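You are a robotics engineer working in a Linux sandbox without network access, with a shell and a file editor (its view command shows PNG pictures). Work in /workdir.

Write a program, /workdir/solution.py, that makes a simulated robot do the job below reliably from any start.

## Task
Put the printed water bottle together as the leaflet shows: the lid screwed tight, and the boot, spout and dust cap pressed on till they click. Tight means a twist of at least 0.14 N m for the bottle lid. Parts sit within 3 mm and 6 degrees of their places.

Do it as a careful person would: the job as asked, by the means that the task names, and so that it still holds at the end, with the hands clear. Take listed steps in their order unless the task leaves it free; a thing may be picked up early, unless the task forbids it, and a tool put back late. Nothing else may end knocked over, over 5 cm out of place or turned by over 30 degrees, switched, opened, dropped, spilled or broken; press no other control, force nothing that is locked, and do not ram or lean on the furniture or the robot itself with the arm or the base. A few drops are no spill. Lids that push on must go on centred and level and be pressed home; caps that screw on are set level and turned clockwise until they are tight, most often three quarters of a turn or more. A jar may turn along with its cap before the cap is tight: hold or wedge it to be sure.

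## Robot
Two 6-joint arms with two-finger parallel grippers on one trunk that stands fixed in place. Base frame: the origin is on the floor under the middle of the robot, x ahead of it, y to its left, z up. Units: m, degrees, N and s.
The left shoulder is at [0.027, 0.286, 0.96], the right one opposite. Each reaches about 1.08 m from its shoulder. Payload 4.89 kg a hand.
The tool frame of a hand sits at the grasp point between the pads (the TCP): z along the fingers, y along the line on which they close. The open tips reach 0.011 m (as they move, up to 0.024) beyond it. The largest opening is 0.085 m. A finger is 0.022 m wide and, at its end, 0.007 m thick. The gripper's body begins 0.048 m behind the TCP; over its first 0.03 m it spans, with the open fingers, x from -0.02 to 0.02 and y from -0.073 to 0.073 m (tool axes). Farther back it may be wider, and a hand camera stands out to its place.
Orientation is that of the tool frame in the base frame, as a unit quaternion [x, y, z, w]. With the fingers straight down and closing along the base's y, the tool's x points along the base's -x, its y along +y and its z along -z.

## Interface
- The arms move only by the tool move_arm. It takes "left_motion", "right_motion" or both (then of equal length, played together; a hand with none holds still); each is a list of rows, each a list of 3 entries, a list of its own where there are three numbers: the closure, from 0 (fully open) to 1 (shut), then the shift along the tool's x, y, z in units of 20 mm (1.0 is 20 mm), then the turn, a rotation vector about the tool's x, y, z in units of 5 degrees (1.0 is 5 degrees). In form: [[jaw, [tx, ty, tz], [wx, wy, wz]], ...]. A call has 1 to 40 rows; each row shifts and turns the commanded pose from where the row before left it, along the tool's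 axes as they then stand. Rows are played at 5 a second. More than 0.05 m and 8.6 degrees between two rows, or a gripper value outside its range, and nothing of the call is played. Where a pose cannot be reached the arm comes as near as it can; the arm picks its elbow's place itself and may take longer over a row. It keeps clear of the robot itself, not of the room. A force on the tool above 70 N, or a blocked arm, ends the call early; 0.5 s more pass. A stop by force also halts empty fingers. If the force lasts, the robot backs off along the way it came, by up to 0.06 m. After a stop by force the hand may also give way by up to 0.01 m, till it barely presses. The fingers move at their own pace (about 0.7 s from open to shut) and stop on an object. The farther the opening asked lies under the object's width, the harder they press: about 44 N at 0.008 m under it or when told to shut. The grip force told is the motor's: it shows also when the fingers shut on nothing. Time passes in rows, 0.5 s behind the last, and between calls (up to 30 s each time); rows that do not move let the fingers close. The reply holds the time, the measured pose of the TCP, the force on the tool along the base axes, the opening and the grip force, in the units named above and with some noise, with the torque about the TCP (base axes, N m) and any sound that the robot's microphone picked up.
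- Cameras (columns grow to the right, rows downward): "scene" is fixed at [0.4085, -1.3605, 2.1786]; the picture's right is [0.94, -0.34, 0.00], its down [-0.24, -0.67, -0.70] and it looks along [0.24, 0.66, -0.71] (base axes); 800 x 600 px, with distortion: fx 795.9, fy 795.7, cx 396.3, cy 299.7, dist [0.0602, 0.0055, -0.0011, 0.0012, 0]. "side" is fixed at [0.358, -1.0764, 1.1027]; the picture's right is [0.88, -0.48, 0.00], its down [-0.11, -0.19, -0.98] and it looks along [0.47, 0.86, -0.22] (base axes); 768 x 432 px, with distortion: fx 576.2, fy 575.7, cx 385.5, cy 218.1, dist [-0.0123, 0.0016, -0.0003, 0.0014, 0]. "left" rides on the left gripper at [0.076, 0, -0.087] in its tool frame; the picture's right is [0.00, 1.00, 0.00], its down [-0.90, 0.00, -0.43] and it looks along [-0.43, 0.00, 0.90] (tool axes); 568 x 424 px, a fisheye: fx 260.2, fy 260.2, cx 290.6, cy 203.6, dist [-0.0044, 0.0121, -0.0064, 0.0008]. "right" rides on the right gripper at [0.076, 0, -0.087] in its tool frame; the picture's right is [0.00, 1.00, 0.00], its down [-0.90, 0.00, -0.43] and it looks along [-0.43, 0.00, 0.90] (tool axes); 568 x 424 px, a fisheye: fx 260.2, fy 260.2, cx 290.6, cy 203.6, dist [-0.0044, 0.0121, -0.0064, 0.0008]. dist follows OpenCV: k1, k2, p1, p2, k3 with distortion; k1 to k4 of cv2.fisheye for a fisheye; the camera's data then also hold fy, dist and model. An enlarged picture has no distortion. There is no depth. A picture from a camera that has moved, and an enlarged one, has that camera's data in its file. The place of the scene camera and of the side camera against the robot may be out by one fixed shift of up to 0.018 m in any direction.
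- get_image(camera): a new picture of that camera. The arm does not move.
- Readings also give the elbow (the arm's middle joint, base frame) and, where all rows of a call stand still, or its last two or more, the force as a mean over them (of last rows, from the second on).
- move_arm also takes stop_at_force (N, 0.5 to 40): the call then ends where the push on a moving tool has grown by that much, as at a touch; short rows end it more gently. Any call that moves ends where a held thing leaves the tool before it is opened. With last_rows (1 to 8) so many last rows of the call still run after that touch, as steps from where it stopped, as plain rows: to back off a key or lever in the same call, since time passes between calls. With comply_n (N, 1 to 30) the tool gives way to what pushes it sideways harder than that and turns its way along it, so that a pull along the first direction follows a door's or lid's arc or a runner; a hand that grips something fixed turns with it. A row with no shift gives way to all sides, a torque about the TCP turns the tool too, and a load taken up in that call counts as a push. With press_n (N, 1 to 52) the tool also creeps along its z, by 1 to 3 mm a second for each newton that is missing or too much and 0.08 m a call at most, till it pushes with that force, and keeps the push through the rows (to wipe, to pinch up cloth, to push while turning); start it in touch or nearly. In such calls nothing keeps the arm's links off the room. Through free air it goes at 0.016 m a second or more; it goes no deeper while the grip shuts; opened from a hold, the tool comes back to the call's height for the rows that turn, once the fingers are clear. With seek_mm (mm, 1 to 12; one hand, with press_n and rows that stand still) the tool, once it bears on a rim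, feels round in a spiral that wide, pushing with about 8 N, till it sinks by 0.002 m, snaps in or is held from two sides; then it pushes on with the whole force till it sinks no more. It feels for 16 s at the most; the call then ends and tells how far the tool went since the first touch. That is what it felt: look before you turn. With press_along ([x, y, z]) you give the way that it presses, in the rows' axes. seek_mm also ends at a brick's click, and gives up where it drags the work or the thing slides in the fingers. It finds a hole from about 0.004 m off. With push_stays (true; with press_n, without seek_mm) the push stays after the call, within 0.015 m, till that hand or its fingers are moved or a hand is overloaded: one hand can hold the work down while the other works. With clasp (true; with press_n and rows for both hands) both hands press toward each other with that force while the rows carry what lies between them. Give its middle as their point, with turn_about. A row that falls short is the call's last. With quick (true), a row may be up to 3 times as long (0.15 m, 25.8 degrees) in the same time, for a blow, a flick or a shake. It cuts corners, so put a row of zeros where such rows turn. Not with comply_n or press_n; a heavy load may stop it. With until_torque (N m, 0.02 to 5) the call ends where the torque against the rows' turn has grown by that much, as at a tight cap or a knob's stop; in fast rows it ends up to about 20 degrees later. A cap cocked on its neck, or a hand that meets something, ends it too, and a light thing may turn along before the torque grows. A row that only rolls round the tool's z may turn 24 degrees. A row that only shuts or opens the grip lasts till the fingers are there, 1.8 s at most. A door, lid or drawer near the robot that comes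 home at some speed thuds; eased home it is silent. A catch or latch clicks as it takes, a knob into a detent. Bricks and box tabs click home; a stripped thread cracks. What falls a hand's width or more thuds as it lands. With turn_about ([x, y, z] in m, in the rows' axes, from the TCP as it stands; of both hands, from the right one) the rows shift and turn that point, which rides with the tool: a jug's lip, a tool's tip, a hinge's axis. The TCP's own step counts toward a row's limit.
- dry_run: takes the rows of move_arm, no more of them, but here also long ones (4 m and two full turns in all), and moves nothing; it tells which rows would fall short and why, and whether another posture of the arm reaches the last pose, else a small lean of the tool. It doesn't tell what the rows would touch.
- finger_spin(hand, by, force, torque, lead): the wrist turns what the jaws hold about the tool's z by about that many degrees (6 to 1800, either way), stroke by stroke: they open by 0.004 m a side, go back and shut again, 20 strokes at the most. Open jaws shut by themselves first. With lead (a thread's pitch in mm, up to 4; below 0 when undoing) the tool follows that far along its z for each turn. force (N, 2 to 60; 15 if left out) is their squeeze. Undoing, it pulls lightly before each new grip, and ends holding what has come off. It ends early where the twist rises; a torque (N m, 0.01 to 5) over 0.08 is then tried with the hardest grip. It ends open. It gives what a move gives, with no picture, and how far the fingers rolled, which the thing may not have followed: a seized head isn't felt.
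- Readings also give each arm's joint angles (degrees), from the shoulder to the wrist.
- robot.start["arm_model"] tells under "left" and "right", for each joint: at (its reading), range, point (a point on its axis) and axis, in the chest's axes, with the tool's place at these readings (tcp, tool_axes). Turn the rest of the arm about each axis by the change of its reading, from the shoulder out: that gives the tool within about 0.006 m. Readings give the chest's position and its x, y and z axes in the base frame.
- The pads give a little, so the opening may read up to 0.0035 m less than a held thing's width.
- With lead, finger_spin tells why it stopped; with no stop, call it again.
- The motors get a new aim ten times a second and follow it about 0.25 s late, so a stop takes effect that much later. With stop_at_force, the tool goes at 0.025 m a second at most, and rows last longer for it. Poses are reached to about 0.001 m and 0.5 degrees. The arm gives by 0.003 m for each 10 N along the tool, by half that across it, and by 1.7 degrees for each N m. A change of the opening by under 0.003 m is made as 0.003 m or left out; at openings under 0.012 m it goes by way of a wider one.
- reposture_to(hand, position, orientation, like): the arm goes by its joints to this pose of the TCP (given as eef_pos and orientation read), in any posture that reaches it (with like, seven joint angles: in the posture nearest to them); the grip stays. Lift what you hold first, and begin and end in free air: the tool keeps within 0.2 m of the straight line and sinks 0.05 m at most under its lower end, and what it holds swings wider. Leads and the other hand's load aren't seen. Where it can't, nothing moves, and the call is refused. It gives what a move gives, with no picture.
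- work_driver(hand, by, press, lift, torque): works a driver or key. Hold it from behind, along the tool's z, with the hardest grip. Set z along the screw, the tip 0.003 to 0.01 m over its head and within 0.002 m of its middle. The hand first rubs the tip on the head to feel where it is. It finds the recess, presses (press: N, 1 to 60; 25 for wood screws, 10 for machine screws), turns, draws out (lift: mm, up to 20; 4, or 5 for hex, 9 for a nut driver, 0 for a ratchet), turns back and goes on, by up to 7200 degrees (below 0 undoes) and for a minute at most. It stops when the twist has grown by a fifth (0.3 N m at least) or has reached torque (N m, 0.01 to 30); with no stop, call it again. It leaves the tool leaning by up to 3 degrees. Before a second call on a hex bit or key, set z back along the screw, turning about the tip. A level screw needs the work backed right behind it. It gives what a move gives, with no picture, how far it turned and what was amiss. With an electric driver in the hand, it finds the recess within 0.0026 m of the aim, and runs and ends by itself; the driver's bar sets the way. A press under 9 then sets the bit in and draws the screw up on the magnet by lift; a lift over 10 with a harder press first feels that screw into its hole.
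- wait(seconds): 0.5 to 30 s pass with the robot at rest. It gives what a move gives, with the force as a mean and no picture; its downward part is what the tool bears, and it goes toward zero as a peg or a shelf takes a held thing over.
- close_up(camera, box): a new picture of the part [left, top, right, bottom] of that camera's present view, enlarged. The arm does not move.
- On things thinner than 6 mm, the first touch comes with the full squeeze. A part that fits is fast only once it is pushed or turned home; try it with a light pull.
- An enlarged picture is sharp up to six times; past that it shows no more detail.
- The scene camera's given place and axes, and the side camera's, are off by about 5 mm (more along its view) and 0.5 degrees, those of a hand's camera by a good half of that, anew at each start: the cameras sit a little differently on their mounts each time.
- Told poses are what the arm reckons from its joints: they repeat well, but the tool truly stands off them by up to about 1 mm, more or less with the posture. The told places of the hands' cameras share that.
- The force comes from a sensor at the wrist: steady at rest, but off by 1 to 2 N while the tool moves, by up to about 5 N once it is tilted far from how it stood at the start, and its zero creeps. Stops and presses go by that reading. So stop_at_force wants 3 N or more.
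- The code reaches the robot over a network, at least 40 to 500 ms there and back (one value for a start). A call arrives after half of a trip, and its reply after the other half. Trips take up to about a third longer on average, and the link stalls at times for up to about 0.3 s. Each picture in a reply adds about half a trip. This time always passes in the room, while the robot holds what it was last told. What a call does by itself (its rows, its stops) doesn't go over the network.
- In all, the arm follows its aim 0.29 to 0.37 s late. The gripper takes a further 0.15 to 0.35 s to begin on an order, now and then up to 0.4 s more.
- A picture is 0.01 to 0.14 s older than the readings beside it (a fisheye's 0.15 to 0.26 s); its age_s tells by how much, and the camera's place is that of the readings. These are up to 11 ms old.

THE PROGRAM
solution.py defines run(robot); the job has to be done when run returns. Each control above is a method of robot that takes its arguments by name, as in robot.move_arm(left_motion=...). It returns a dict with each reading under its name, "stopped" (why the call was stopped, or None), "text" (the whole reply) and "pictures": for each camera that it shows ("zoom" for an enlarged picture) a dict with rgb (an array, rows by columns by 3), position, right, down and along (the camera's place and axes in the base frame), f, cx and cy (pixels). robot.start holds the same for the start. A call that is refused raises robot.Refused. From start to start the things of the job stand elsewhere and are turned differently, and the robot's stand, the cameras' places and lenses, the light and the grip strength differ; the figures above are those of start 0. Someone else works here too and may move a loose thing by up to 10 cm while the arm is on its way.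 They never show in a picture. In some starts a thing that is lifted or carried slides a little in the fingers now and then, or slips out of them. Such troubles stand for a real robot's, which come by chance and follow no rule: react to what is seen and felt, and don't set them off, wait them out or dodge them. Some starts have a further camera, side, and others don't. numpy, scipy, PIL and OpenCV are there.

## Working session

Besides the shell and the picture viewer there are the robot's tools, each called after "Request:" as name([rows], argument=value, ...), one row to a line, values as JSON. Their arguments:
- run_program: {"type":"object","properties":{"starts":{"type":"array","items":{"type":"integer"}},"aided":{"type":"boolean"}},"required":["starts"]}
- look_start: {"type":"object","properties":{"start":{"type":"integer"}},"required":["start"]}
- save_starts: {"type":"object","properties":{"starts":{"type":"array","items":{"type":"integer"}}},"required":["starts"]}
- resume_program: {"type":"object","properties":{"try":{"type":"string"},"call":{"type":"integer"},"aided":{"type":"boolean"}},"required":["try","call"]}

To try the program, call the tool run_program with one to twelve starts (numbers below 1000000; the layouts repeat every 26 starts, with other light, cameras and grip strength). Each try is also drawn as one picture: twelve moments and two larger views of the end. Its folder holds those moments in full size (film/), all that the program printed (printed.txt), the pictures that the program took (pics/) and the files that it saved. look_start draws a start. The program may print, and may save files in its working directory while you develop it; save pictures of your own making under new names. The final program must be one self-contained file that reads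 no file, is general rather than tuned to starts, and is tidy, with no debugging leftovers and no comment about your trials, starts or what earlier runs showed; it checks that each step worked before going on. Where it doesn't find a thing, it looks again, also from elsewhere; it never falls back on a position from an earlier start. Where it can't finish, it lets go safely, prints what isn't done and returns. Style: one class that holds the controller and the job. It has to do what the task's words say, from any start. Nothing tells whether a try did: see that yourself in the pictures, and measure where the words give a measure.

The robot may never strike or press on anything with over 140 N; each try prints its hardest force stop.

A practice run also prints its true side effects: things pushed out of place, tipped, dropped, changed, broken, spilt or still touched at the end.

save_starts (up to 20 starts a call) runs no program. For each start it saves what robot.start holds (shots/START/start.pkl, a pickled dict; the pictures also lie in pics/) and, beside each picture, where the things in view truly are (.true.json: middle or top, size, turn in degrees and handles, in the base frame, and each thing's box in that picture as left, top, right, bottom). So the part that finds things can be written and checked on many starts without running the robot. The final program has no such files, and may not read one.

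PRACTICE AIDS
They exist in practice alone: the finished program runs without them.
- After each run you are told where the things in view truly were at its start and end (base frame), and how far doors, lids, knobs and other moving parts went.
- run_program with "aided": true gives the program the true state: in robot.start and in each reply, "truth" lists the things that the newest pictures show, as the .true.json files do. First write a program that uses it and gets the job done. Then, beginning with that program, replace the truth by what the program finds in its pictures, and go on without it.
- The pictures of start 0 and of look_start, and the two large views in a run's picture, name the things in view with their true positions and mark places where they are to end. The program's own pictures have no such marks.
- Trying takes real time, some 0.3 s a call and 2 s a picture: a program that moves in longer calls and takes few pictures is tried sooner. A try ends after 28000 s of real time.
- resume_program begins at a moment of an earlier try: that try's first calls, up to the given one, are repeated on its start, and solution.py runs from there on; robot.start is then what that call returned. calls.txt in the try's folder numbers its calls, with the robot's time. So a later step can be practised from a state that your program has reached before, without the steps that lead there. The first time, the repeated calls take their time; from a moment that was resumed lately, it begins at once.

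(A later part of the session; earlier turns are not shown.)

```bash
cd /workdir; cat src/c_sight.py src/d_arms.py
```

```text
# ---------------------------------------------------------------- seeing

MOUNT_PLAY = np.repeat([3 * MM, np.radians(0.3)], 3)


def corrected(view, fix):
    """The view after a small shift and turn of its camera, both along the tool's axes."""
    return changed(view, eye=view.eye + view.tool @ fix[:3], axes=turn(view.tool @ fix[3:]) @ view.axes)


def project(view, points):
    q = (points - view.eye) @ view.axes
    return q[..., :2] / np.maximum(q[..., 2:], MM) * view.f + view.centre


def on_plane(view, pixel, z):
    """Where the ray through a pixel meets the level plane at height z."""
    ray = view.axes @ np.append((pixel - view.centre) / view.f, 1)
    return view.eye + ray * (z - view.eye[2]) / min(ray[2], -0.05)


def pick(image, pixels, outside=0):
    """The image's values at the nearest pixels."""
    columns, rows = np.moveaxis(np.round(pixels).astype(int), -1, 0)
    inside = (columns >= 0) & (rows >= 0) & (columns < image.shape[1]) & (rows < image.shape[0])
    return np.where(inside, image[rows * inside, columns * inside], outside)


def colour_maps(view, colour):
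    """How much each pixel has a colour, and the tint that goes with it."""
    if colour not in view.maps:
        red, green, blue = np.moveaxis(view.logs, 2, 0)
        tint = np.clip(view.logs @ TINTS.get(colour, STILL), -1.5, 3)
        view.maps[colour] = np.dstack([COLOURS[colour](green - red, blue - green), tint]).astype(np.float32)
    return view.maps[colour]


def colour_map(view, colour):
    return colour_maps(view, colour)[..., 0]


def cast(section, eye, rays):
    """The distance along each ray to a body of revolution, all in the body's own frame."""
    (r0, z0), (r1, z1) = section[:-1].T, section[1:].T
    z1 = np.where(np.abs(z1 - z0) < 1e-6, z0 + 1e-6, z1)
    slope = (r1 - r0) / (z1 - z0)
    rise = rays[:, 2:]
    radius, growth = r0 + slope * (eye[2] - z0), slope * rise
    a = (rays[:, :2] ** 2).sum(1, keepdims=True) - growth ** 2
    b = rays[:, :2] @ eye[:2, None] - radius * growth
    c = eye[:2] @ eye[:2] - radius ** 2
    with np.errstate(invalid="ignore", divide="ignore"):
        root = np.sqrt(b * b - a * c)
        far = np.stack([(-b - root) / a, (-b + root) / a])
        share = (eye[2] + far * rise - z0) / (z1 - z0)
        return np.where((far > 0) & (share >= 0) & (share <= 1), far, np.inf).min((0, 2))


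def outline(part, base, axis, view, gap):
    """Points, a gap apart, on the edges that the view shows of a part whose bottom is at base.

    With each comes the direction across the edge, and whether it lies on the silhouette.
    """
    axes, section = frame(axis), part.section
    eye = (view.eye - base) @ axes
    steps = np.diff(section, axis=0)
    normals = unit(steps[:, ::-1] * [1, -1])
    away, bearing = max(np.hypot(*eye[:2]), 1e-6), np.arctan2(eye[1], eye[0])
    found = []
    for corner, step, before, after in zip(section, steps, np.roll(normals, 1, 0), normals):
        radius, z = corner
        if radius > 0:
            phi = np.linspace(0, 2 * np.pi, int(2 * np.pi * radius / gap) + 4, endpoint=False)
            sight = np.column_stack([away * np.cos(phi - bearing) - radius, np.full(len(phi), eye[2] - z)])
            facing = (sight @ before > 0).astype(int) + (sight @ after > 0)
            convex = before[0] * after[1] > before[1] * after[0]
            found += [(p, *corner, *(before + after), 0, 0, 1)
                      for p in phi[((facing == 1) & convex) | ((facing == 2) & (before @ after < 0.6))]]
        if after[0] > 0.05:
            cosine = (radius - after[1] / after[0] * (eye[2] - z)) / away
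            count = min(int(length(step) / gap + 0.5), 28) * (abs(cosine) < 1)
            found += [(bearing + side * np.arccos(cosine), *(corner + step * (i + 0.5) / count), *after, *step, 0)
                      for i in range(count) for side in (-1, 1)]
    found = np.array(found)
    radial = heading(np.degrees(found[:, 0]))
    points, out, along = (radial * found[:, [i]] + UP * found[:, [i + 1]] for i in (1, 3, 5))
    sight = points + 0.05 * MM * unit(out) - eye
    across = unit(np.cross(along + np.cross(UP, radial) * found[:, [7]], sight))
    across *= np.where((across * out).sum(1, keepdims=True) < 0, -1, 1)
    seen = cast(section, eye, unit(sight)) > length(sight) - 0.3 * MM
    points, across = points[seen], across[seen]
    rim = np.isinf(cast(section, eye, unit(points + 0.25 * MM * across - eye)))
    return Rec(points=base + points @ axes.T, across=across @ axes.T, rim=rim, height=points[:, 2])


def hidden(points, view, thing):
    axes, sight = frame(thing.axis), points - view.eye
    return cast(thing.part.section, (view.eye - thing.base) @ axes, unit(sight) @ axes) < length(sight) - MM


def match(part, base, axis, view, reach, gap):
    """Looks for the edge in the picture that belongs to each point of a part's outline.

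    Gives the points, the directions across their edges, how far off the edges lie that way
    (within reach, in m), how clear they are, from 0 to 1, and how much each of them counts.
    """
    line = outline(part, base, axis, view, gap)
    pixels = project(view, line.points)
    keep = pick(view.open, pixels, False)
    if part is STRAW and axis[2] > 0.9:                 # a straw that stands is stuck in something
        keep &= line.height > BLOCK.height
    for thing in view.things:
        if thing.part is not part:
            keep &= ~hidden(line.points, view, thing)
    line, pixels = Rec(**{name: values[keep] for name, values in vars(line).items()}), pixels[keep]
    points, across, rim = line.points, line.across, line.rim
    tip = max(1, part.height / part.radius / 3)         # the few points on a slender part's end count more
    weight = np.where(rim, 1, 0.5) * np.where(line.height < MM, tip, 1)
    if not len(points):
        return changed(line, off=np.zeros(0), clear=np.zeros(0), weight=weight)
    pixel = length(base + axis * part.height / 2 - view.eye) / view.f
    step = max(pixel, reach / 24)
    count = max(2, int(reach / step + 0.5))
    stride = (project(view, points + step * across) - pixels)[:, None]
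    places = pixels[:, None] + np.arange(-count - 4, count + 5)[:, None] * stride
    aside = unit(stride[..., ::-1] * [1, -1]) * np.clip(gap / pixel / 3, 1, 4)
    places = np.concatenate([places - aside, places, places + aside]).astype(np.float32)

    def strips(image):
        values = cv2.remap(image, places[..., 0], places[..., 1], cv2.INTER_LINEAR, borderMode=cv2.BORDER_REPLICATE)
        return values.reshape(3, len(points), places.shape[1], -1).mean(0)

    light, tone = strips(view.image), strips(colour_maps(view, part.colour))
    slope = length(light[:, 5:-3] - light[:, 3:-5]) / (length(light[:, 4:-4]) + 30)
    drop = np.clip((tone[:, :-8] + tone[:, 2:-6] - tone[:, 6:-2] - tone[:, 8:]).max(2) / 1.2, 0, 1)
    by_colour = rim & ((line.height < 0.1) | (part is not BOTTLE))
    clear = ramp(slope, 0.015, 0.07) * np.where(by_colour[:, None], drop, 1)
    left, middle, right = slope[:, :-2], slope[:, 1:-1], slope[:, 2:]
    peak = (left - right) / np.minimum(2 * (left + right) - 4 * middle, -1e-6)
    spots = np.arange(1 - count, count) + np.clip(peak, -0.5, 0.5)
    clear = clear[:, 1:-1] * ((middle >= left) & (middle >= right))
    best = np.arange(len(points)), np.argmax(clear * (1 + middle) * np.exp(-(spots / count) ** 2), 1)
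    return changed(line, off=spots[best] * step, clear=clear[best], weight=weight)


def solve(rows, offs, weights, stiffness, drift, scale):
    """The robust least-squares step for rows @ step = offs, on springs that have drifted so far."""
    step = np.zeros(len(stiffness))
    for soft in (4 * scale, 2 * scale, scale, scale):
        weighed = rows.T * weights / (1 + ((rows @ step - offs) / soft) ** 2) ** 2
        step = np.linalg.solve(weighed @ rows + np.diag(stiffness), weighed @ offs - stiffness * drift)
    return step


def fit(part, base, axis, views, reaches, gap=2 * MM, give=(0.02, 0.02, 0.02, 30), loose=False):
    """Moves a part till its outline lies on the edges in the views.

    The reaches (mm) are those of the successive searches. Springs hold the part near the pose given:
    give is how far it may be expected to move along x, y and z (m) and to tilt (degrees). With loose,
    the error of the camera's mount is fitted too.
    """
    axes, first = frame(axis), base + axis * part.height / 2
    middle, drift = first, np.zeros(11)
    spread = np.array([*give[:3], *np.radians([give[3]] * 2), *(MOUNT_PLAY * (1 if loose else 1e-3))])
    for reach in np.array(reaches) * MM:
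        found = []
        for view in (corrected(view, drift[5:]) for view in views):
            edges = match(part, middle - axis * part.height / 2, axis, view, reach, gap)
            rows = np.hstack([edges.across, np.cross(edges.points - middle, edges.across) @ axes[:, :2],
                              -edges.across @ view.tool, np.cross(view.eye - edges.points, edges.across) @ view.tool])
            found.append((rows, edges.rim, edges.off, edges.clear, edges.weight))
        rows, rim, off, clear, weight = map(np.concatenate, zip(*found))
        weights = clear * weight * np.where(rim | (reach < 2.6 * MM), 1, 0.1)
        drift = drift + solve(rows, off, weights, (0.4 * reach / spread) ** 2, drift, reach / 4)
        middle, axis = first + drift[:3], turn(axes[:, :2] @ drift[3:5]) @ axes[:, 2]
    hit = clear * (np.abs(off) < 0.5 * reach)
    return Rec(part=part, base=middle - axis * part.height / 2, axis=axis, middle=middle, fix=drift[5:],
               share=hit[rim].sum() / (rim.sum() + 5), score=((hit - 0.45) * weight).sum() * gap)


def best_of(poses):
    return max(poses, key=lambda pose: pose.score)


def refine(pose, views, loose):
    """The exact pose near a rough one. Where the outline fits badly, it is tried from poses round about."""
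    def fitted(base, axis):
        return fit(pose.part, base, axis, views, (8, 5, 3, 2, 1.5, 1.2), 1.5 * MM, loose=loose)

    best = fitted(pose.base, pose.axis)
    if 2 < angle(best.axis, UP) < 45:
        best = best_of([best, fitted(best.base, UP), fitted(best.middle - UP * pose.part.height / 2, UP)])
    for shift in np.vstack([np.eye(3), -np.eye(3)]) * 8 * MM:
        if 0.2 < best.share < 0.65:
            best = best_of([best, fitted(best.base + shift, UP if angle(best.axis, UP) < 8 else best.axis)])
    return best


def patches(part, views, table):
    """Patches of a part's colour and of about its size, the likeliest first, as (view, pixel, place)."""
    found, slack = [], np.log(8 if part is BOTTLE else 3.5)
    for view in views:
        mask = (colour_map(view, part.colour) > 0.5) & view.open
        mask = cv2.morphologyEx(mask.astype(np.uint8), cv2.MORPH_CLOSE, np.ones((5, 5)))
        _, _, stats, pixels = cv2.connectedComponentsWithStats(mask)
        for area, pixel in zip(stats[1:, cv2.CC_STAT_AREA], pixels[1:]):
            place = on_plane(view, pixel, table + 0.008 + part.height / 2)
            misfit = abs(np.log(area * (length(place - view.eye) / view.f) ** 2 / part.patch))
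            if misfit < slack:
                found.append((misfit + angle(place - view.eye, -UP) / 40, view, pixel, place))
    return [entry[1:] for entry in sorted(found, key=lambda entry: entry[0])]


def identify(part, view, pixel, views, table):
    """The pose of a part that best explains the patch at this pixel of a view."""
    lying = 16 if part.height > 0.1 else 8
    axes = [UP, *heading(np.arange(lying) * 360 / lying)]
    if part in (BOOT, LID, SPOUT, CAP):
        axes += [-UP, *unit(UP + 0.4 * heading(np.arange(4) * 90))]
    size, tries = max(part.radius, part.height / 3) / MM, []
    for axis in axes:
        middle = on_plane(view, pixel, table + 0.006 + half_height(part, axis))
        tries.append(fit(part, middle - axis * part.height / 2, axis, views, (0.7 * size, 0.5 * size, 8, 5, 3), 5 * MM,
                         give=(0.05, 0.05, 0.01, 25)))
    tries.sort(key=lambda pose: -pose.score)
    return best_of(fit(part, pose.base, pose.axis, views, (5, 3, 2, 2)) for pose in tries[:4])


def candidates(part, views, level, most):
    """Poses at which the views may show a part that rests at about this level, the likeliest first."""
    places, poses = [], []
    for view, pixel, place in patches(part, views, level):
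        if len(places) < most and all(length(place - other) > 0.035 for other in places):
            places.append(place)
            near = [other for other in views if other.hand == view.hand and pick(other.open, project(other, place))]
            near.sort(key=lambda other: length(other.eye - place))
            pose = identify(part, view, pixel, near[:2] or [view], level)
            pose.share *= 1 - 0.5 * ramp(abs(lowest(pose) - level - BOARD), 0.014, 0.028)
            poses.append(pose)
    return sorted(poses, key=lambda pose: -pose.share)


def eye_heading(loop, views):
    """The direction in which the eye of the carry loop stands out."""
    around = heading(np.arange(0, 360, 5)) @ frame(loop.axis).T
    points = loop.middle + around[:, None] * EYE_OUT + around[::4] * EYE_RADIUS
    return around[np.argmax(sum(pick(colour_map(view, LOOP.colour), project(view, points)).sum(1) for view in views))]


# ---------------------------------------------------------------- the arms

WIDE = 0.085                                    # the largest opening


def read_arm(start, name):
    """An arm's joints and its camera's mount and lens, from what the robot tells at the start."""
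    model, shot = start["arm_model"][name], start["pictures"][name]
    chest, axes = np.array(start["chest position"]), np.array(start["chest axes"])
    used = np.any(model["axis"], 1)
    arm = Rec(name=name, used=used, at=np.radians(model["at"])[used], range=np.radians(model["range"])[used],
              point=chest + np.array(model["point"])[used] @ axes, axis=unit(np.array(model["axis"])[used] @ axes),
              tcp=chest + np.array(model["tcp"]) @ axes,
              tool=frame(np.array(model["tool_axes"][2]) @ axes, np.array(model["tool_axes"][0]) @ axes),
              opening=WIDE, fix=np.zeros(6), calibrated=False, white=None, f=shot["f"], centre=np.array([shot["cx"], shot["cy"]]),
              size=shot["rgb"].shape[1::-1])
    arm.wrist = arm.point[4] + arm.axis[4] * ((arm.tcp - arm.point[4]) @ arm.axis[4])
    arm.eye = (np.array(shot["position"]) - arm.tcp) @ arm.tool
    arm.mount = arm.tool.T @ frame(shot["along"], np.array(shot["right"]))
    return arm


def forward(arm, joints):
    """The tool's place and axes, and the places of the joints, at these joint angles."""
    axes, shift, places = np.eye(3), STILL, []
    for point, axis, change in zip(arm.point, arm.axis, joints - arm.at):
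        places.append(axes @ point + shift)
        axes = axes @ turn(axis * change)
        shift = places[-1] - axes @ point
    return axes @ arm.tcp + shift, axes @ arm.tool, np.array(places)


def inverse(arm, place, axes):
    """Joint angles for a pose, with the elbow up and the wrist as at the start; None if out of reach."""
    point, axis = arm.point, arm.axis
    whole = axes @ arm.tool.T
    wrist = place + whole @ (arm.wrist - arm.tcp)
    out, was = flat(wrist - point[0]), flat(arm.wrist - point[0])
    aside = was @ axis[1]
    if length(out) < 2 * abs(aside) or abs(unit(np.cross(out, UP)) @ axes[:, 2]) > 0.8:
        return None
    q0 = angle_about(axis[0], unit(was - aside * axis[1]) * np.sqrt(out @ out - aside ** 2) + aside * axis[1], out)
    back = turn(-axis[0] * q0)
    wrist, whole = point[0] + back @ (wrist - point[0]), back @ whole
    second = unit(np.cross(axis[1], whole @ axis[5])) * np.sign(np.cross(axis[1], axis[5]) @ axis[4])
    pitch = angle_about(axis[1], axis[4], second)
    plane = np.eye(3) - np.outer(axis[1], axis[1])
    goal = plane @ (wrist - turn(axis[1] * pitch) @ (arm.wrist - point[3]) - point[1])
    upper, fore = plane @ (point[2] - point[1]), plane @ (point[3] - point[2])
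    bend = (goal @ goal - upper @ upper - fore @ fore) / (2 * length(upper) * length(fore))
    if abs(bend) > 1:
        return None
    q2 = np.arccos(bend) - angle_about(axis[1], upper, fore)
    q1 = angle_about(axis[1], upper + turn(axis[1] * q2) @ fore, goal)
    whole = turn(-axis[1] * pitch) @ whole
    q4 = angle_about(axis[4], axis[5], whole @ axis[5])
    q5 = angle_about(axis[5], axis[4], turn(-axis[4] * q4) @ whole @ axis[4])
    joints = arm.at + [q0, q1, q2 * (axis[2] @ axis[1]), (pitch - q1 - q2) * (axis[3] @ axis[1]), q4, q5]
    middle, half = arm.range.mean(1), np.diff(arm.range)[:, 0] / 2
    joints = (joints - middle + np.pi) % (2 * np.pi) - np.pi + middle
    return joints if np.all(np.abs(joints - middle) < half - np.radians([3, 3, 10, 3, 3, 3])) else None


def rows_between(poses):
    """The shifts and turns, along the tool's own axes, that lead through the poses."""
    return [((b[0] - a[0]) @ a[1], turn_vector(a[1].T @ b[1])) for a, b in zip(poses, poses[1:])]


def joint_path(arm, start, goal):
    """Joint angles from after the start to the goal, each at most a row from the one before."""
    count = 1
    while True:
        path = np.linspace(start, goal, count + 1)
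        rows = rows_between([forward(arm, joints) for joints in path])
        worst = max(max(length(shift) / 0.044, length(swing) / np.radians(8)) for shift, swing in rows)
        if worst <= 1:
            return list(path[1:]) if worst > 0.01 else []
        count = max(count + 1, int(count * worst))


def box_points(low, high, gap):
    sides = [np.linspace(a, b, int(abs(b - a) / gap) + 2) for a, b in zip(low, high)]
    return np.stack(np.meshgrid(*sides), -1).reshape(-1, 3) * MM


@lru_cache(None)
def hand_boxes(opening):
    """Points that fill the boxes round a hand at this opening (mm): fingers, palm, camera and wrist."""
    tip, y = tip_reach(opening * MM) / MM, opening / 2
    finger = [box_points((-11, y, tip - 38), (11, y + 7.5, tip), 8),
              box_points((-14, y + 3, tip - 44), (14, y + 15, tip - 6), 10),
              box_points((-20, y + 5, -48), (20, y + 27, tip - 32), 14)]
    return [*finger, *(box * [1, -1, 1] for box in finger), box_points((-20, -73, -80), (20, 73, -48), 16),
            box_points((35, -24, -130), (100, 24, -68), 18), box_points((-45, -45, -200), (38, 45, -78), 24)]


def hand_points(opening):
    return np.vstack(hand_boxes(round(opening / MM)))
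```

```bash
cd /workdir; sed -n 1,380p src/e_job.py
```

```text
# ---------------------------------------------------------------- the job

CELL = 4 * MM                                   # of the map of the bench
CELLS = np.stack(np.meshgrid(np.arange(0.5, 1.15, CELL), np.arange(-0.85, 0.7, CELL), [0]), -1)[:, :, 0]
WORK_SPOT = np.array([0.75, 0, 0])              # both arms reach about here from all sides
SAFE = 0.195                                    # nothing loose stands this high on the bench
STAND_OFF = 0.055
PUSHES = (14, 26, 38, 50)                       # N
TWIST = 0.35                                    # N m; the lid is tight from 0.14 on
PECKS = np.array([(0, 0), (2, 0), (-2, 0), (0, 1.8), (0, -1.8), (4, 0), (-4, 0)]) * MM


class Assembler:
    """The controller of the two arms, and the job.

    A step that fails raises RuntimeError; the part is then looked for anew and tried again.
    """

    def __init__(self, robot):
        self.robot, self.state = robot, robot.start
        self.arms = [read_arm(robot.start, name) for name in ("left", "right")]
        self.table = 0.74                       # a bench's usual height, till this one is measured
        self.boards = self.seen = np.zeros(CELLS.shape[:2], bool)
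        self.edge = np.zeros(3)                 # how far out the parts lie; the tote and the leaflet stand beyond
        self.blocks = []                        # the straw's stand
        self.guesses = {}                       # by name, where each loose part may be, the likeliest first
        self.mounted, self.foot = [], None      # the parts that are together, and where they stand
        self.held = self.grip = None            # the part in the hand, in the tool's frame, and how it is held
        self.clicks, self.tight = 0, False      # how many parts have clicked home, and whether the lid is tight
        self.forced = False                     # whether the present part has had the full push
        self.doubt = 0                          # how much chance goes into the choice of a grip
        self.random = np.random.default_rng(0)

    # ------------------------------------------------------------ moving

    def call(self, control, **arguments):
        """Works a control of the robot, and listens for parts that click home or pop off."""
        try:
            reply = getattr(self.robot, control)(**arguments)
        except self.robot.Refused as refusal:
            raise RuntimeError(f"the robot refused a move ({refusal})") from None
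        heard = str(reply.get("heard"))
        self.clicks += heard.count("snap") - heard.count("pop")
        return reply

    def reading(self, name):
        return np.array(self.state[f"{self.arm.name}_{name}"])

    def pose(self):
        return self.reading("eef_pos"), Rotation.from_quat(self.reading("orientation")).as_matrix()

    def joints(self):
        return np.radians(self.reading("joint angles"))[self.arm.used]

    def play(self, rows, rest=0, **options):
        """Plays shifts and turns, then rows at rest. Tells why they were stopped, if they were."""
        jaw = float(np.clip(1 - self.arm.opening / WIDE, 0, 1))
        rows = [[jaw, (shift / 0.02).tolist(), (np.degrees(swing) / 5).tolist()]
                for shift, swing in rows + [(STILL, STILL)] * rest]
        for first in range(0, len(rows), 40):
            self.state = self.call("move_arm", **{self.arm.name + "_motion": rows[first:first + 40]}, **options)
            stopped = self.state["stopped"] or ""
            if self.held and ("left the tool" in stopped or self.reading("width") < self.grip.ask + MM):
                self.note_slip()
            if stopped:
                return stopped
        return None

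    def note_slip(self):
        """Expects the part under the hand, on the stack or the bench, and ends the step."""
        pose, self.held = from_tool(self.held, *self.pose()), None
        part, below = pose.part, flat(pose.middle) + UP * self.table
        self.guesses[part.name] = [pose_of(part, below)]
        if self.mounted and length(below - self.foot) < 0.03:
            self.guesses[part.name].insert(0, pose_of(part, self.foot + UP * part.seat))
        raise RuntimeError(f"the {part.name} slipped out of the fingers")

    def set_jaws(self, opening):
        self.arm.opening = opening
        self.play([], rest=1)

    def line(self, place, axes, step=0.03, **options):
        start, start_axes = self.pose()
        swing = turn_vector(start_axes.T @ axes)
        count = int(max(length(place - start) / step, length(swing) / np.radians(8))) + 1
        poses = [(start + (place - start) * share, start_axes @ turn(swing * share))
                 for share in np.linspace(0, 1, count + 1)]
        return self.play(rows_between(poses), **options)

    def settle(self, place, axes):
        """Brings the tool to a pose close by, as exactly as the joints allow."""
        for _ in range(3):
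            if length(flat(place - self.pose()[0])) < 0.35 * MM:
                break
            self.line(place, axes, rest=1)

    def feel(self, place, axes, step=0.002):
        """Goes toward a pose till a second touch bears out the first. Tells whether the tool met something."""
        for _ in range(4):
            before = self.pose()[0]
            if not self.line(place, axes, step, stop_at_force=4):
                return False
            if length(self.pose()[0] - before) < 1.2 * MM:
                break
        return True

    def back_off(self, far=STAND_OFF):
        place, axes = self.pose()
        self.line(*self.within_reach(place - axes[:, 2] * far, axes))

    def within_reach(self, place, axes):
        """The pose, drawn toward the shoulder as far as the arm needs."""
        for shift in np.arange(0, 0.3, 0.005):
            nearer = place + unit(flat(self.arm.point[0] - place)) * shift
            if inverse(self.arm, nearer, axes) is not None:
                return nearer, axes
        raise RuntimeError("a place is out of reach")

    def homeward(self, place):
        """The heading from a place to the shoulder."""
        return np.degrees(np.arctan2(*(self.arm.point[0] - place)[1::-1]))

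    def stack(self):
        return [pose_of(part, self.foot + UP * part.seat) for part in self.mounted]

    def things(self, but=None):
        """All that the hand has to keep clear of."""
        corner = flat(self.edge) + UP * self.table
        walls = [pose_of(TOTE, corner + LEFT * (0.05 + TOTE.radius)),
                 pose_of(LEAFLET, corner + AHEAD * (0.1 + LEAFLET.radius))] if self.edge.any() else []
        loose = [poses[0] for poses in self.guesses.values() if poses]
        return [thing for thing in walls + self.blocks + self.stack() + loose if thing.part is not but]

    def gaps(self, joints, body, things):
        """How far the wrist and the points of a body on the tool stay above the bench, and from the things."""
        place, axes, places = forward(self.arm, joints)
        points = np.vstack([place + body @ axes.T, places[3:]])
        bulk = np.append(np.zeros(len(body)), [0.06] * 3)
        floor = self.table + BOARD * pick(self.boards, (points - CELLS[0, 0])[:, :2] / CELL)
        return (points[:, 2] - bulk - floor).min(), min([1] + [(distance(t, points) - bulk).min() for t in things])

    def route(self, place, axes, low):
        """A clear way to a pose, high over everything or else as low as can be.

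        Gives the poses that lead to above the place, those that lead down to it, and whether the way is tight.
        """
        body = np.vstack([hand_points(self.arm.opening), *([skin(self.held)] if self.held else [])])
        ends = [(end, tool, end[2] + (body @ tool[2]).min()) for end, tool in (self.pose(), (place, axes))]
        things, routes, goal = self.things(), [], inverse(self.arm, place, axes)
        if goal is None:
            raise RuntimeError("a place is out of reach")
        for height in (0.04, 0.08, 0.12, 0.16, 0.2) if low else (SAFE, SAFE + 0.05):
            level = max(self.table + height, ends[0][2] if self.held else 0)
            up, over = (inverse(self.arm, *self.within_reach(end + UP * max(0, level - bottom), tool))
                        for end, tool, bottom in ends)
            across = joint_path(self.arm, self.joints(), up) + joint_path(self.arm, up, over)
            path = across + joint_path(self.arm, over, goal) or [goal]
            gaps = np.array([min(self.gaps(joints, body, things)) for joints in path])
            routes.append((((1 - np.minimum(gaps / 0.03, 1)) ** 2).sum() + 2 * height, gaps.min(), path, len(across)))
            if gaps.min() > 0.03:
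                break
        _, gap, path, count = min(routes, key=lambda route: route[0])
        poses = [forward(self.arm, joints)[:2] for joints in path[:-1]] + [(place, axes)]
        return poses[:count], poses[count:], gap <= 0

    def travel(self, place, axes, low=False, may_land=False):
        """Goes to a pose, feeling its way where it is tight and as it comes down. Tells whether it landed early."""
        across, descent, tight = self.route(place, axes, low or bool(self.held))
        if across and self.play(rows_between([self.pose(), *across]), rest=0 if descent else 2,
                                **({"stop_at_force": 8} if tight else {})):
            raise RuntimeError("the arm met something on its way")
        landed = descent and self.play(rows_between([self.pose(), *descent]), rest=2, stop_at_force=8)
        if length(self.pose()[0] - place) > 0.01 and not (landed and may_land):
            raise RuntimeError("the arm didn't get to its place")
        return landed

    def park(self):
        self.arm.opening = WIDE
        self.travel(np.array([0.5, 1.2 * self.arm.point[0, 1], self.table + 0.3]), down(180))

    def use(self, arm):
        if arm is not self.arm:
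            self.park()
            self.arm = arm

    def other_arm(self):
        return self.arms[self.arm is self.arms[0]]

    # ------------------------------------------------------------ looking

    def snap(self, target, radius):
        """An enlarged view round a place, from the hand's camera."""
        arm, (place, axes) = self.arm, self.pose()
        ray = ((target - place) @ axes - arm.eye) @ arm.mount
        spot = arm.centre + arm.f * unit(ray[:2]) * np.arctan2(length(ray[:2]), ray[2])
        spot = np.clip(spot, 20, np.array(arm.size) - 20)
        half = max(47, arm.f * np.arcsin(min(0.7, radius / length(ray))))
        box = np.round([*np.maximum(spot - half, 0), *np.minimum(spot + half, arm.size)]).astype(int)
        shot = self.call("close_up", camera=arm.name, box=box.tolist())["pictures"]["zoom"]
        image = cv2.GaussianBlur(shot["rgb"].astype(np.float32), (0, 0), 0.9)
        if arm.white is None:
            arm.white = np.median(image.reshape(-1, 3), 0)
        view = corrected(Rec(hand=arm.name, place=place, tool=axes, eye=np.array(shot["position"]),
                             axes=frame(shot["along"], np.array(shot["right"])), f=shot["f"],
                             centre=np.array([shot["cx"], shot["cy"]]), image=image, maps={},
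                             logs=np.log(image / arm.white + 0.04), things=self.blocks + self.stack()), arm.fix)
        mask = np.pad(np.ones(np.subtract(image.shape[:2], 12), np.uint8), 6)
        for points in hand_boxes(round(self.reading("width") / MM))[:7]:
            corners = np.clip(project(view, place + points @ axes.T), -9999, 9999).astype(np.int32)
            cv2.fillConvexPoly(mask, cv2.convexHull(corners), 0)
        view.open = mask > 0
        return view

    def survey(self, parts):
        """Looks over the whole bench with both hands, maps the boards and notes where the parts may be."""
        views, x = [], 0.8 - 0.07 * self.random.random() * min(self.doubt, 1)
        for arm in (self.arm, self.other_arm()):
            self.use(arm)
            arm.opening = WIDE
            for y in (0.06, 0.24, 0.42) if arm.name == "left" else (-0.08, -0.26, -0.44, -0.62):
                self.travel(np.array([x, y, self.table + 0.3]), down(180))
                views.append(self.snap(np.array([x, y, self.table]), 0.2))
        pixels = [project(view, CELLS + UP * (self.table + BOARD / 2)) for view in views]
        seen = sum(pick(view.open, spots) for view, spots in zip(views, pixels))
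        wood = sum(pick(colour_map(view, "wood") * view.open, spots) for view, spots in zip(views, pixels))
        wood = cv2.morphologyEx((wood > 0.4 * seen).astype(np.uint8), cv2.MORPH_OPEN, np.ones((5, 5)))
        self.seen, self.boards = seen > 0, cv2.dilate(wood, np.ones((3, 3))) > 0
        found = [pose for part in parts for pose in candidates(part, views, self.table, 5) if self.is_likely(pose)]
        for part in parts:
            self.guesses[part.name] = [
                pose for pose in found if pose.part is part and not any(
                    other.part.colour == part.colour and other.share > pose.share
                    and length(other.middle - pose.middle) < 0.025 for other in found)]
            for pose in self.guesses[part.name][:1]:
                self.note_surroundings(pose)

    def note_surroundings(self, pose):
        """Notes what a part's place tells of the things round it."""
        self.edge = np.maximum(self.edge, pose.middle)
        if pose.part is STRAW and pose.axis[2] > 0.9 and not self.on_stack(pose):
            self.blocks = [pose_of(BLOCK, flat(pose.middle) + UP * (self.table + BOARD))]

    def is_likely(self, pose):
        """Whether a pose seen from afar is worth a closer look, and isn't that of a part already in place."""
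        return pose.share > 0.15 and 0.55 < pose.middle[0] < 1.08 and not (self.mounted and self.on_stack(pose))

    def look(self, guess, again=True):
        """The exact pose of a part near where it is guessed to be, seen from several sides; None if it isn't there."""
        part, views = guess.part, []
        far = [length(flat(guess.middle - arm.point[0])) - 0.07 * (arm is self.arm and self.on_stack(guess))
               for arm in self.arms]
        self.use(self.arms[np.argmin(far + 0.1 * min(self.doubt, 2) * self.random.random(2))])
        self.arm.opening = WIDE
        above = flat(guess.middle) + UP * (self.table + SAFE + 0.012)
        loose = not self.arm.calibrated
        for offset in (-35, 35, 90, -90):
            self.travel(*self.within_reach(above, down(self.homeward(above) + offset)))
            views.append(self.snap(guess.middle, max(part.girth, part.height / 2) + 0.025))
            if len(views) > 1:
                pose = refine(guess, views, loose)
                if pose.share < 0.75 or angle(pose.axis, UP) > 5:
                    others = candidates(part, views, lowest(guess), 2)
                    pose = best_of([pose, *(refine(other, views, loose) for other in others)])
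                if pose.share > (0.38 if part in (BOTTLE, CAP) else 0.5):
                    if again and length(pose.middle - guess.middle) > 0.018:
                        return self.look(pose, again=False)
                    return changed(self.right_way_up(pose, views) if part is CAP else pose, views=views)
                if not patches(part, views, lowest(guess)):
                    break
        return None

    def right_way_up(self, cap, views):
        """From above, the cap looks much the same either way up, but only one way does it rest on something."""
        def merit(pose):
            height = lowest(pose) - self.table
            board = BOARD * pick(self.boards, (skin(pose) - CELLS[0, 0])[:, :2] / CELL).any()
            astray = 0 if self.on_stack(pose) else max(0, -height - 2 * MM, height - board - 2 * MM)
            return pose.score + 10 * MM * pose.axis[2] - 12 * astray

        twin = pose_of(CAP, cap.base + cap.axis * (CAP.height - 7 * MM), -cap.axis)
        return max(cap, refine(twin, views, False), key=merit)

    def look_about(self, guess):
        """Looks for a part where it is guessed to be, and then round that place."""
        pose = self.look(guess)
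        if pose is None:
            for other in candidates(guess.part, [self.snap(guess.middle, 0.2)], lowest(guess), 2):
                if pose is None and self.is_likely(other) and length(other.middle - guess.middle) > 0.012:
                    pose = self.look(other)
        return pose

    def locate(self, part):
        """Finds a part: where it was last seen or put, else anywhere on the bench."""
        for _ in range(4):
            for guess in self.guesses.get(part.name, [])[:3]:
                pose = self.look_about(guess)
                if pose:
                    for name, others in self.guesses.items():
                        self.guesses[name] = [other for other in others if distance(pose, other.middle[None]) > 0.01]
                    self.guesses[part.name] = [pose]
                    self.note_surroundings(pose)
                    return pose
            self.survey([part])
            self.doubt += 0.5
        raise LookupError(f"the {part.name} can't be found")

    def choose_work_spot(self):
        """Finds a free place for the job, and feels how high the bench is there."""
        self.table = lowest(self.locate(BOOT))
        spot = self.free_spots(None, WORK_SPOT, self.arms)[0]
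        self.arm.opening = 0
        place, axes = spot + UP * tip_reach(0), down(self.homeward(spot))
        self.travel(place + UP * 0.015, axes)
        if not self.feel(place - UP * 0.02, axes):
            raise RuntimeError("the bench isn't where it seems to be")
        self.table = self.pose()[0][2] - tip_reach(0)
        self.back_off()
        self.foot = flat(self.free_spots(BOOT, WORK_SPOT, self.arms)[0]) + UP * self.table

    def calibrate(self):
        """Measures how the hand's camera sits on its mount, from views all round the boot."""
        views, self.arm.opening = [], WIDE
        for yaw, tilt, height in ((130, 0, 0.05), (70, 20, 0.08), (60, 0, 0.2), (0, 0, 0.05), (-70, -20, 0.08),
                                  (-110, 0, 0.2)):
            axes = down(self.homeward(self.foot) + yaw) @ turn(LEFT * np.radians(tilt))
            self.travel(*self.within_reach(self.foot - axes[:, 2] * height, axes), low=True)
            views.append(self.snap(self.foot + UP * BOOT.height / 2, 0.048))
        boot = fit(BOOT, self.foot, UP, views, (10, 7, 4, 2.5, 1.5, 1, 0.7), 1.5 * MM, (0.05, 0.05, 1e-5, 0.01), True)
        if boot.share < 0.55:
            raise RuntimeError("the boot isn't where it was put")
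        self.arm.fix, self.arm.calibrated, self.foot = boot.fix, True, boot.base

    def measure_held(self):
        """Measures how the part lies in the hand, where it may have slid or swung."""
        part, grip = self.held.part, self.grip
        if part is BOOT or self.reading("width") < grip.width - 4 * MM:     # rubber that is squeezed out of shape
            return
        view = self.snap(from_tool(self.held, *self.pose()).middle, max(part.radius, part.height / 2) + 0.016)
        view = changed(view, eye=(view.eye - view.place) @ view.tool, axes=view.tool.T @ view.axes, things=[])
        pivot, give = UP * (tip_reach(grip.width) - 5 * MM), (3 * MM, MM, 2 * MM)
        starts = [(self.held.base, self.held.axis)]
        starts += [(pivot + swing @ (grip.base - pivot), swing @ grip.axis)
                   for swing in (turn(LEFT * np.radians(degrees)) for degrees in (6, -6, 14, -14, 24, -24))]
        poses = [fit(part, *start, [view], (10, 7, 5, 3, 2, 1.5, 1), 1.5 * MM, (*give, 6)) for start in starts]
        poses += [fit(part, grip.base, grip.axis, [view], (3, 2, 1.5, 1), 1.5 * MM, (*give, tilt)) for tilt in (0.3, 6)]
        pose = max(poses, key=lambda pose: pose.score - 3 * MM * min(angle(pose.axis, grip.axis), 8))
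        if pose.share > 0.3:
            self.held = pose

    # ------------------------------------------------------------ picking up and putting down

    def free_spots(self, part, near, arms):
        """Places on the bare bench that these arms reach at ease, the best first."""
        taken = self.boards | ~self.seen
        cells = CELLS + UP * self.table
        for thing in self.things(but=part):
            spread = thing.part.girth + thing.part.height / 2 * length(flat(thing.axis))
            taken |= length(flat(cells - thing.middle)) < spread
        room = cv2.distanceTransform((~taken).astype(np.uint8), cv2.DIST_L2, 5) * CELL
        cost = length(flat(cells - near)) + 10 * np.maximum(0.085 - room, 0) + 10 * np.maximum(0.71 - cells[..., 0], 0)
        cost += 10 * np.maximum(np.max([length(flat(cells - arm.point[0])) for arm in arms], 0) - 0.82, 0)
        if self.mounted:
            cost += 10 * np.maximum(0.17 - length(flat(cells - self.foot)), 0)
        spots = []
        for _ in range(3):
            spots.append(cells[np.unravel_index(np.argmin(cost), cost.shape)])
            cost += length(cells - spots[-1]) < 0.06
        return spots

    def plan_put(self, part, held, opening, spots):
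        """How to put a held part down as upright as can be, as (cost, the tool's pose); or None."""
        body = np.vstack([hand_points(opening), hand_points(min(2 * part.radius, opening))])
        things, plans = self.things(but=part), []
        rights_itself = 0.75 * np.degrees(np.arctan2(part.radius, part.height / 2))
        for lean in (lean for lean in (0, 12, 25, 45, 90) if lean == 90 or lean < rights_itself):
            for rank, spot in enumerate(spots):
                for yaw in range(-150, 180, 30):
```

```bash
cd /workdir; sed -n 381,740p src/e_job.py
```

```text
                    side = heading(self.homeward(spot) + yaw - 90)
                    axis = turn(side * np.radians(np.copysign(lean, -held.axis[0]))) @ UP
                    base = spot - flat(axis) * part.height / 2
                    base = base + UP * (self.table - lowest(pose_of(part, base, axis)))
                    place, axes = tool_pose(held, base, axis, side)
                    joints = inverse(self.arm, place, axes)
                    if joints is None or inverse(self.arm, place + UP * 0.04 - axes[:, 2] * STAND_OFF, axes) is None:
                        continue
                    above, beside = self.gaps(joints, body, things)
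                    drop = max(0, 0.5 * MM - above)
                    if drop < 6 * MM and beside > 0.01:
                        cost = lean / 15 + drop / (5 * MM) + (angle(axes[:, 2], -UP) / 60) ** 2 + rank * 0.3
                        cost += ramp(beside, 0.04, 0.01) + 0.5 * abs(joints[5]) / np.pi
                        plans.append((cost - 0.5 * axis @ heading(self.homeward(spot)), (place + UP * drop, axes)))
                if plans:
                    return min(plans, key=lambda plan: plan[0])
        return None

    def put_spots(self, pose):
        if pose.part is BOOT:
            return [self.foot]
        return self.free_spots(pose.part, (2 * pose.middle + self.foot) / 3, [self.arm])

    def is_final(self, part, grip):
        """Whether a part that is held so can go straight to its seat."""
        return part is STRAW or (part is not BOOT and grip.tilt == 0)

    def plan_grip(self, pose):
        """The best grip on a part, and the direction in which the fingers close on it."""
        part, things, spots = pose.part, self.things(but=pose.part), self.put_spots(pose)
        level = np.cross(UP, pose.axis) if angle(pose.axis, UP) > 1 else AHEAD
        sides = heading(np.arange(0, 360, 15)) @ frame(pose.axis, level).T
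        if part is LOOP:
            sides = sides[np.abs(sides @ eye_heading(pose, pose.views)) < 0.45]
        best = (np.inf, None, None)
        for grip in sorted(part.grips, key=lambda grip: (abs(grip.tilt), grip.rank)):
            final = self.is_final(part, grip)
            fixed = 3 * (not final) + abs(grip.tilt) / 90 + 0.5 * grip.rank
            body, options = np.vstack([hand_points(grip.opening), hand_points(grip.width)]), []
            for side in sides if fixed < best[0] else ():
                place, axes = tool_pose(grip, pose.base, pose.axis, side)
                tilt = angle(axes[:, 2], -UP)
                if tilt > 70 or (body @ axes[2]).min() + place[2] < lowest(pose) + 0.5 * MM:
                    continue
                way = [inverse(self.arm, place + shift, axes)
                       for shift in (STILL, -axes[:, 2] * 0.025, -axes[:, 2] * STAND_OFF, UP * STAND_OFF)]
                if any(joints is None for joints in way):
                    continue
                above, beside = np.min([self.gaps(joints, body, things) for joints in way[:3]], 0)
                if above > 0 and beside > 0:
                    wrist = abs(way[0][5])
                    cost = fixed + 4 * ramp(beside, 0.015, 0) ** 2 + (tilt / 60) ** 2 + 2 * abs(side[2])
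                    cost += 0.4 * wrist / np.pi + ramp(wrist, 2.7, 3) + self.doubt * self.random.random()
                    options.append((cost, side))
            if options:
                cost, side = min(options, key=lambda option: option[0])
                if not final and cost < best[0]:
                    cost += (self.plan_put(part, grip, grip.opening, spots) or [np.inf])[0]
                best = min(best, (cost, grip, side), key=lambda option: option[0])
        if best[1] is None:
            raise RuntimeError(f"there is no room for the fingers at the {part.name}")
        return best[1:]

    def grasp(self, pose):
        part = pose.part
        if angle(pose.axis, UP) < 2.5 and part is not STRAW:
            pose = changed(pose, axis=UP, base=pose.middle - UP * part.height / 2)
        grip, side = self.plan_grip(pose)
        place, axes = tool_pose(grip, pose.base, pose.axis, side)
        self.arm.opening = grip.opening
        self.travel(place - axes[:, 2] * STAND_OFF, axes)
        view = self.snap(pose.middle, max(part.radius, part.height / 2) + 0.012)
        again = fit(part, pose.base, pose.axis, [view], (4, 3, 2, 1.5), give=(2 * MM, 2 * MM, 0.3 * MM, 0.5))
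        if again.share < 0.4 * pose.share:
            raise RuntimeError(f"the {part.name} has been moved")
        if self.arm.calibrated:
            place = place + again.middle - pose.middle
        self.line(place, axes, step=0.005, stop_at_force=4)
        if length(self.pose()[0] - place) > 3 * MM:
            self.back_off()
            raise RuntimeError(f"the fingers met something at the {part.name}")
        self.set_jaws(grip.ask)
        if not grip.ask + 1.2 * MM < self.reading("width") < grip.width + 4 * MM:
            self.set_jaws(grip.opening)
            self.back_off()
            raise RuntimeError(f"the fingers missed the {part.name}")
        self.held, self.grip, self.guesses[part.name] = pose_of(part, grip.base, grip.axis), grip, []

    def lift(self):
        """Lifts the held part straight out of what it rests in or on."""
        place, axes = self.pose()
        self.line(place + UP * (STAND_OFF if self.held.part is STRAW else 0.03), axes, step=0.012, rest=1)

    def let_go(self, guess):
        """Opens the fingers and draws them away; the part is then expected at the guess."""
        self.held, self.guesses[guess.part.name] = None, [guess]
        self.set_jaws(self.grip.opening)
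        self.back_off()

    def put_down(self):
        self.measure_held()
        part, (place, axes) = self.held.part, self.pose()
        pose = from_tool(self.held, place, axes)
        spots = self.put_spots(pose)
        as_it_is = place + spots[0] - flat(pose.middle) - UP * lowest(pose), axes
        plan = self.plan_put(part, self.held, self.grip.opening, spots)
        place, axes = plan[1] if plan else self.within_reach(*as_it_is)
        if not self.travel(place + UP * 0.025, axes, may_land=True):
            self.line(place - UP * 0.012, axes, step=0.004, stop_at_force=4)
        pose = from_tool(self.held, *self.pose())
        self.let_go(pose if angle(pose.axis, UP) > 60 else pose_of(part, flat(pose.base) + UP * lowest(pose)))

    # ------------------------------------------------------------ putting together

    def on_stack(self, pose):
        return self.foot is not None and length(flat(pose.middle - self.foot)) < 0.012

    def clicks_due(self):
        """How many more clicks must be heard for all parts up to the present one to be home."""
        return sum(part in CLICKING for part in PARTS[:len(self.mounted) + 1]) - self.clicks

    def over_seat(self, pose):
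        """How far a part stands above the height at which it belongs."""
        return pose.middle[2] - self.table - pose.part.seat - pose.part.height / 2

    def is_guided(self, pose):
        """Whether a part sits so deep in or on the stack that it shows where that stands."""
        part = pose.part
        if angle(pose.axis, UP) > 8 or part in (BOOT, STRAW):
            return False
        if part is BOTTLE:
            return self.clicks_due() <= 0
        return -6 * MM < self.over_seat(pose) < min(part.entered, part.rim - MM) - part.seat

    def is_home(self, pose):
        part, over = pose.part, self.over_seat(pose)
        if part is BOOT:
            return length(flat(pose.base - self.foot)) < 0.03 and angle(pose.axis, UP) < 8
        if not self.on_stack(pose) or over < -6 * MM or angle(pose.axis, UP) > 12:
            return False
        if part in CLICKING:
            return over < (5 * MM if self.clicks_due() <= 0 else 2 * MM if self.forced else -1)
        return over < 2.5 * MM and (self.tight or part is not LID)

    def aim(self):
        """Measures the held part and, looking past it, its seat. Gives the direction in which the fingers close."""
        part, views = self.held.part, []
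        top = max(thing.part.seat + thing.part.height for thing in self.stack())
        hover, home = self.foot + UP * (top + (0.025 if part is BOTTLE else 0.016)), self.homeward(self.foot)
        for offset in (0, 60, -60, 120, -120, 180):
            sides = heading(home + offset - 90 + np.array([-30, 30]))
            if all(inverse(self.arm, *tool_pose(self.held, hover, UP, side)) is not None for side in sides):
                break
        for side in sorted(sides, key=lambda side: -side @ self.pose()[1][:, 1]):
            aside = 0.04 * (side if self.grip.tilt else np.cross(side, UP))
            self.travel(*self.within_reach(*tool_pose(self.held, hover + aside, UP, side)))
            views.append(self.snap(self.foot + UP * part.rim, 0.042))
        self.measure_held()
        for view in views:
            view.things.append(from_tool(self.held, view.place, view.tool))
        guide = fit(part.on, self.foot + UP * part.on.seat, UP, views, (8, 6, 4, 2.5, 1.5, 1, 1), 1.5 * MM,
                    give=(0.01, 0.01, 0.5 * MM, 0.05))
        if guide.share < 0.45:
            raise RuntimeError(f"the {part.on.name} isn't where it was")
        self.foot = flat(guide.base) + UP * self.table
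        self.line(*tool_pose(self.held, flat(self.foot) + UP * hover[2], UP, side), step=0.015)
        return side

    def lower(self, side):
        """Lowers the held part, and where it meets the rim tries a little aside. Tells whether it found its way in."""
        part, hover = self.held.part, self.pose()
        above, axes = tool_pose(self.held, self.foot + UP * (part.rim + 4 * MM), UP, side)
        for along, across in PECKS:
            place = above + np.cross(side, UP) * along + side * across
            if not self.line(place, axes, step=0.004, rest=1, stop_at_force=4):
                self.settle(place, axes)
            self.feel(flat(self.pose()[0]) + UP * (place[2] - part.rim + part.seat - 7 * MM), axes)
            if from_tool(self.held, *self.pose()).base[2] - self.table < part.entered:
                return True
            self.line(place, axes)
        self.line(*hover)
        return False

    def press(self, squarely):
        """Pushes straight down, ever harder, till the click. A part that is pushed squarely cannot slide away."""
        along = (-UP @ self.pose()[1]).tolist()
        for force in PUSHES:
            if self.clicks_due() > 0:
                self.play([], rest=7, press_n=force, press_along=along)
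        self.play([], rest=4, press_n=2, press_along=along)
        self.forced = squarely

    def seat(self):
        """Sets the held part onto the stack, and presses it on if it is one that clicks."""
        part = self.held.part
        if not any(self.lower(self.aim()) for _ in range(3)):
            raise RuntimeError(f"the {part.name} doesn't go in")
        if part in CLICKING:
            self.press(squarely=part is BOTTLE)
        self.let_go(pose_of(part, self.foot + UP * (part.entered - 2 * MM if part is LID else part.seat)))

    def push_home(self, pose):
        """Presses with the shut fingers on the top of a part that sits on the stack."""
        self.arm.opening = 0
        place = pose.base + pose.axis * pose.part.height + UP * tip_reach(0)
        axes = down(self.homeward(place))
        self.travel(place + UP * 0.02, axes)
        if self.line(place - UP * 0.006, axes, step=0.002, stop_at_force=4):
            self.press(squarely=True)
        self.back_off()

    def ease_down(self, pose):
        """Frees a ring that hangs askew on the neck: centres it, and pushes it down with both fingertips."""
        part, home = pose.part, self.homeward(self.foot)
        axes = down(home + (np.degrees(np.arctan2(*pose.axis[1::-1])) - home) % 180 - 90)
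        above = self.foot + UP * (part.rim + 0.012 + tip_reach(0.05))
        self.arm.opening = 0.075
        self.travel(above, axes)
        if part is RING:
            level = max(lowest(pose), self.table + part.seat + 2 * MM)
            self.line(flat(above) + UP * (level + tip_reach(0.055)), axes, step=0.004, stop_at_force=4)
            self.set_jaws(2 * part.radius + MM)
            self.set_jaws(0.075)
            self.line(above, axes, rest=1)
        self.set_jaws(0.047)
        self.line(self.foot + UP * (part.seat + part.height + tip_reach(0.047)), axes, step=0.002, stop_at_force=8)
        self.set_jaws(0.075)
        self.back_off()

    def hold_bottle(self):
        """Takes the bottle by its body from the front, with the camera below, out of the other hand's way."""
        toward, dip = -heading(self.homeward(self.foot)), np.radians(20)
        place, axes = self.foot + UP * 0.086 - toward * 0.012, frame(toward * np.cos(dip) - UP * np.sin(dip), -UP)
        self.arm.opening = WIDE
        self.travel(place - toward * 0.075, axes)
        self.line(place, axes, step=0.005, stop_at_force=5)
        self.set_jaws(2 * BOTTLE.radius - 0.01)
        if abs(self.reading("width") - 2 * BOTTLE.radius) > 5 * MM:
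            raise RuntimeError("the fingers missed the bottle")

    def release_bottle(self):
        self.set_jaws(WIDE)
        place, axes = self.pose()
        self.line(place - unit(flat(axes[:, 2])) * 0.075, axes, step=0.015)

    def spin_lid(self, pose):
        """Turns the lid tight. One that went tight above its seat is cocked, and is undone instead."""
        self.grasp(pose)
        way, self.held, self.guesses[LID.name] = -1 if self.tight else 1, None, [pose]
        for _ in range(1 if self.tight else 3):
            self.state = self.call("finger_spin", hand=self.arm.name, by=900 * way, force=30, torque=TWIST,
                                   lead=PITCH / MM * way)
            self.tight = way > 0 and "rose to the torque" in str(self.state["stopped"])
            if self.tight:
                break
        self.let_go(pose_of(LID, self.foot + UP * LID.seat))

    def screw(self, pose):
        """One hand holds the bottle while the other turns the lid."""
        turner, holder = self.arm, self.other_arm()
        self.use(holder)
        try:
            self.hold_bottle()
            self.arm = turner
            self.spin_lid(pose)
        finally:
            self.use(holder)
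            self.release_bottle()

    def work_on(self, pose):
        """Takes a part one step nearer to its seat."""
        part = pose.part
        on_rim = part is not BOOT and self.on_stack(pose) and part.seat + self.over_seat(pose) < part.rim + 6 * MM
        entered = on_rim and part.seat + self.over_seat(pose) < part.entered + MM
        started = entered and angle(pose.axis, UP) < 8
        if (on_rim and part is RING) or (entered and part is LOOP):
            self.ease_down(pose)
        elif started and part is LID:
            self.screw(pose)
        elif started and part is BOTTLE and not self.forced:
            self.grasp(pose)
            self.press(squarely=True)
            self.let_go(pose)
        elif started and part in CLICKING and (not self.forced or self.clicks_due() <= 0):
            self.push_home(pose)
        else:
            self.grasp(pose)
            self.lift()
            if self.is_final(part, self.grip):
                self.seat()
            else:
                self.put_down()
                self.doubt += 0.25

    def check_stack(self):
        """Makes sure of where the stack stands. A boot that was moved away is brought back."""
        part = [part for part in self.mounted if part in (BOOT, BOTTLE, LID)][-1]
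        pose = self.look_about(pose_of(part, self.foot + UP * part.seat))
        if part is BOOT and not (pose and self.is_home(pose)):
            self.mounted, self.guesses[BOOT.name] = [], [pose] if pose else []
        elif pose and angle(pose.axis, UP) < 8:
            self.foot = flat(pose.middle) + UP * self.table

    def advance(self):
        """Does the next step of the job."""
        part = PARTS[len(self.mounted)]
        if self.foot is None:
            self.use(self.other_arm())
            self.survey(PARTS)
            self.choose_work_spot()
        elif self.mounted and not all(arm.calibrated for arm in self.arms):
            self.use(self.other_arm() if self.arm.calibrated else self.arm)
            self.calibrate()
            if self.other_arm().calibrated:
                self.survey(PARTS[1:])
                self.locate(STRAW)              # it stands tall among the other parts
        else:
            pose = self.locate(part)
            if self.is_guided(pose) or (part is BOOT and self.is_home(pose)):
                self.foot = flat(pose.middle) + UP * self.table
            if self.is_home(pose):
                self.clicks += self.clicks_due() if part in CLICKING else 0
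                self.mounted, self.guesses[part.name] = self.mounted + [part], []
                self.doubt, self.forced = 0, False
            else:
                self.work_on(pose)

    def assemble(self):
        steps, unsure = dict.fromkeys(range(len(PARTS)), 0), False
        while len(self.mounted) < len(PARTS):
            steps[len(self.mounted)] += 1
            if steps[len(self.mounted)] > 24:
                raise LookupError(f"the {PARTS[len(self.mounted)].name} doesn't get to its place")
            try:
                if self.held:
                    self.put_down()
                if unsure and self.mounted:
                    self.check_stack()
                unsure = False
                self.advance()
            except RuntimeError as trouble:
                print(f"{trouble}; trying again")
                self.doubt, unsure = self.doubt + 0.5, True

    def run(self):
        try:
            self.assemble()
            print("The bottle is put together.")
        except LookupError as trouble:
            print(f"Not done: {', '.join(part.name for part in PARTS if part not in self.mounted)}; {trouble}.")
        try:
            if self.held:
                self.put_down()
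            self.park()
        except RuntimeError as trouble:
            print(f"The arm stays where it is: {trouble}.")


def run(robot):
    Assembler(robot).run()
```

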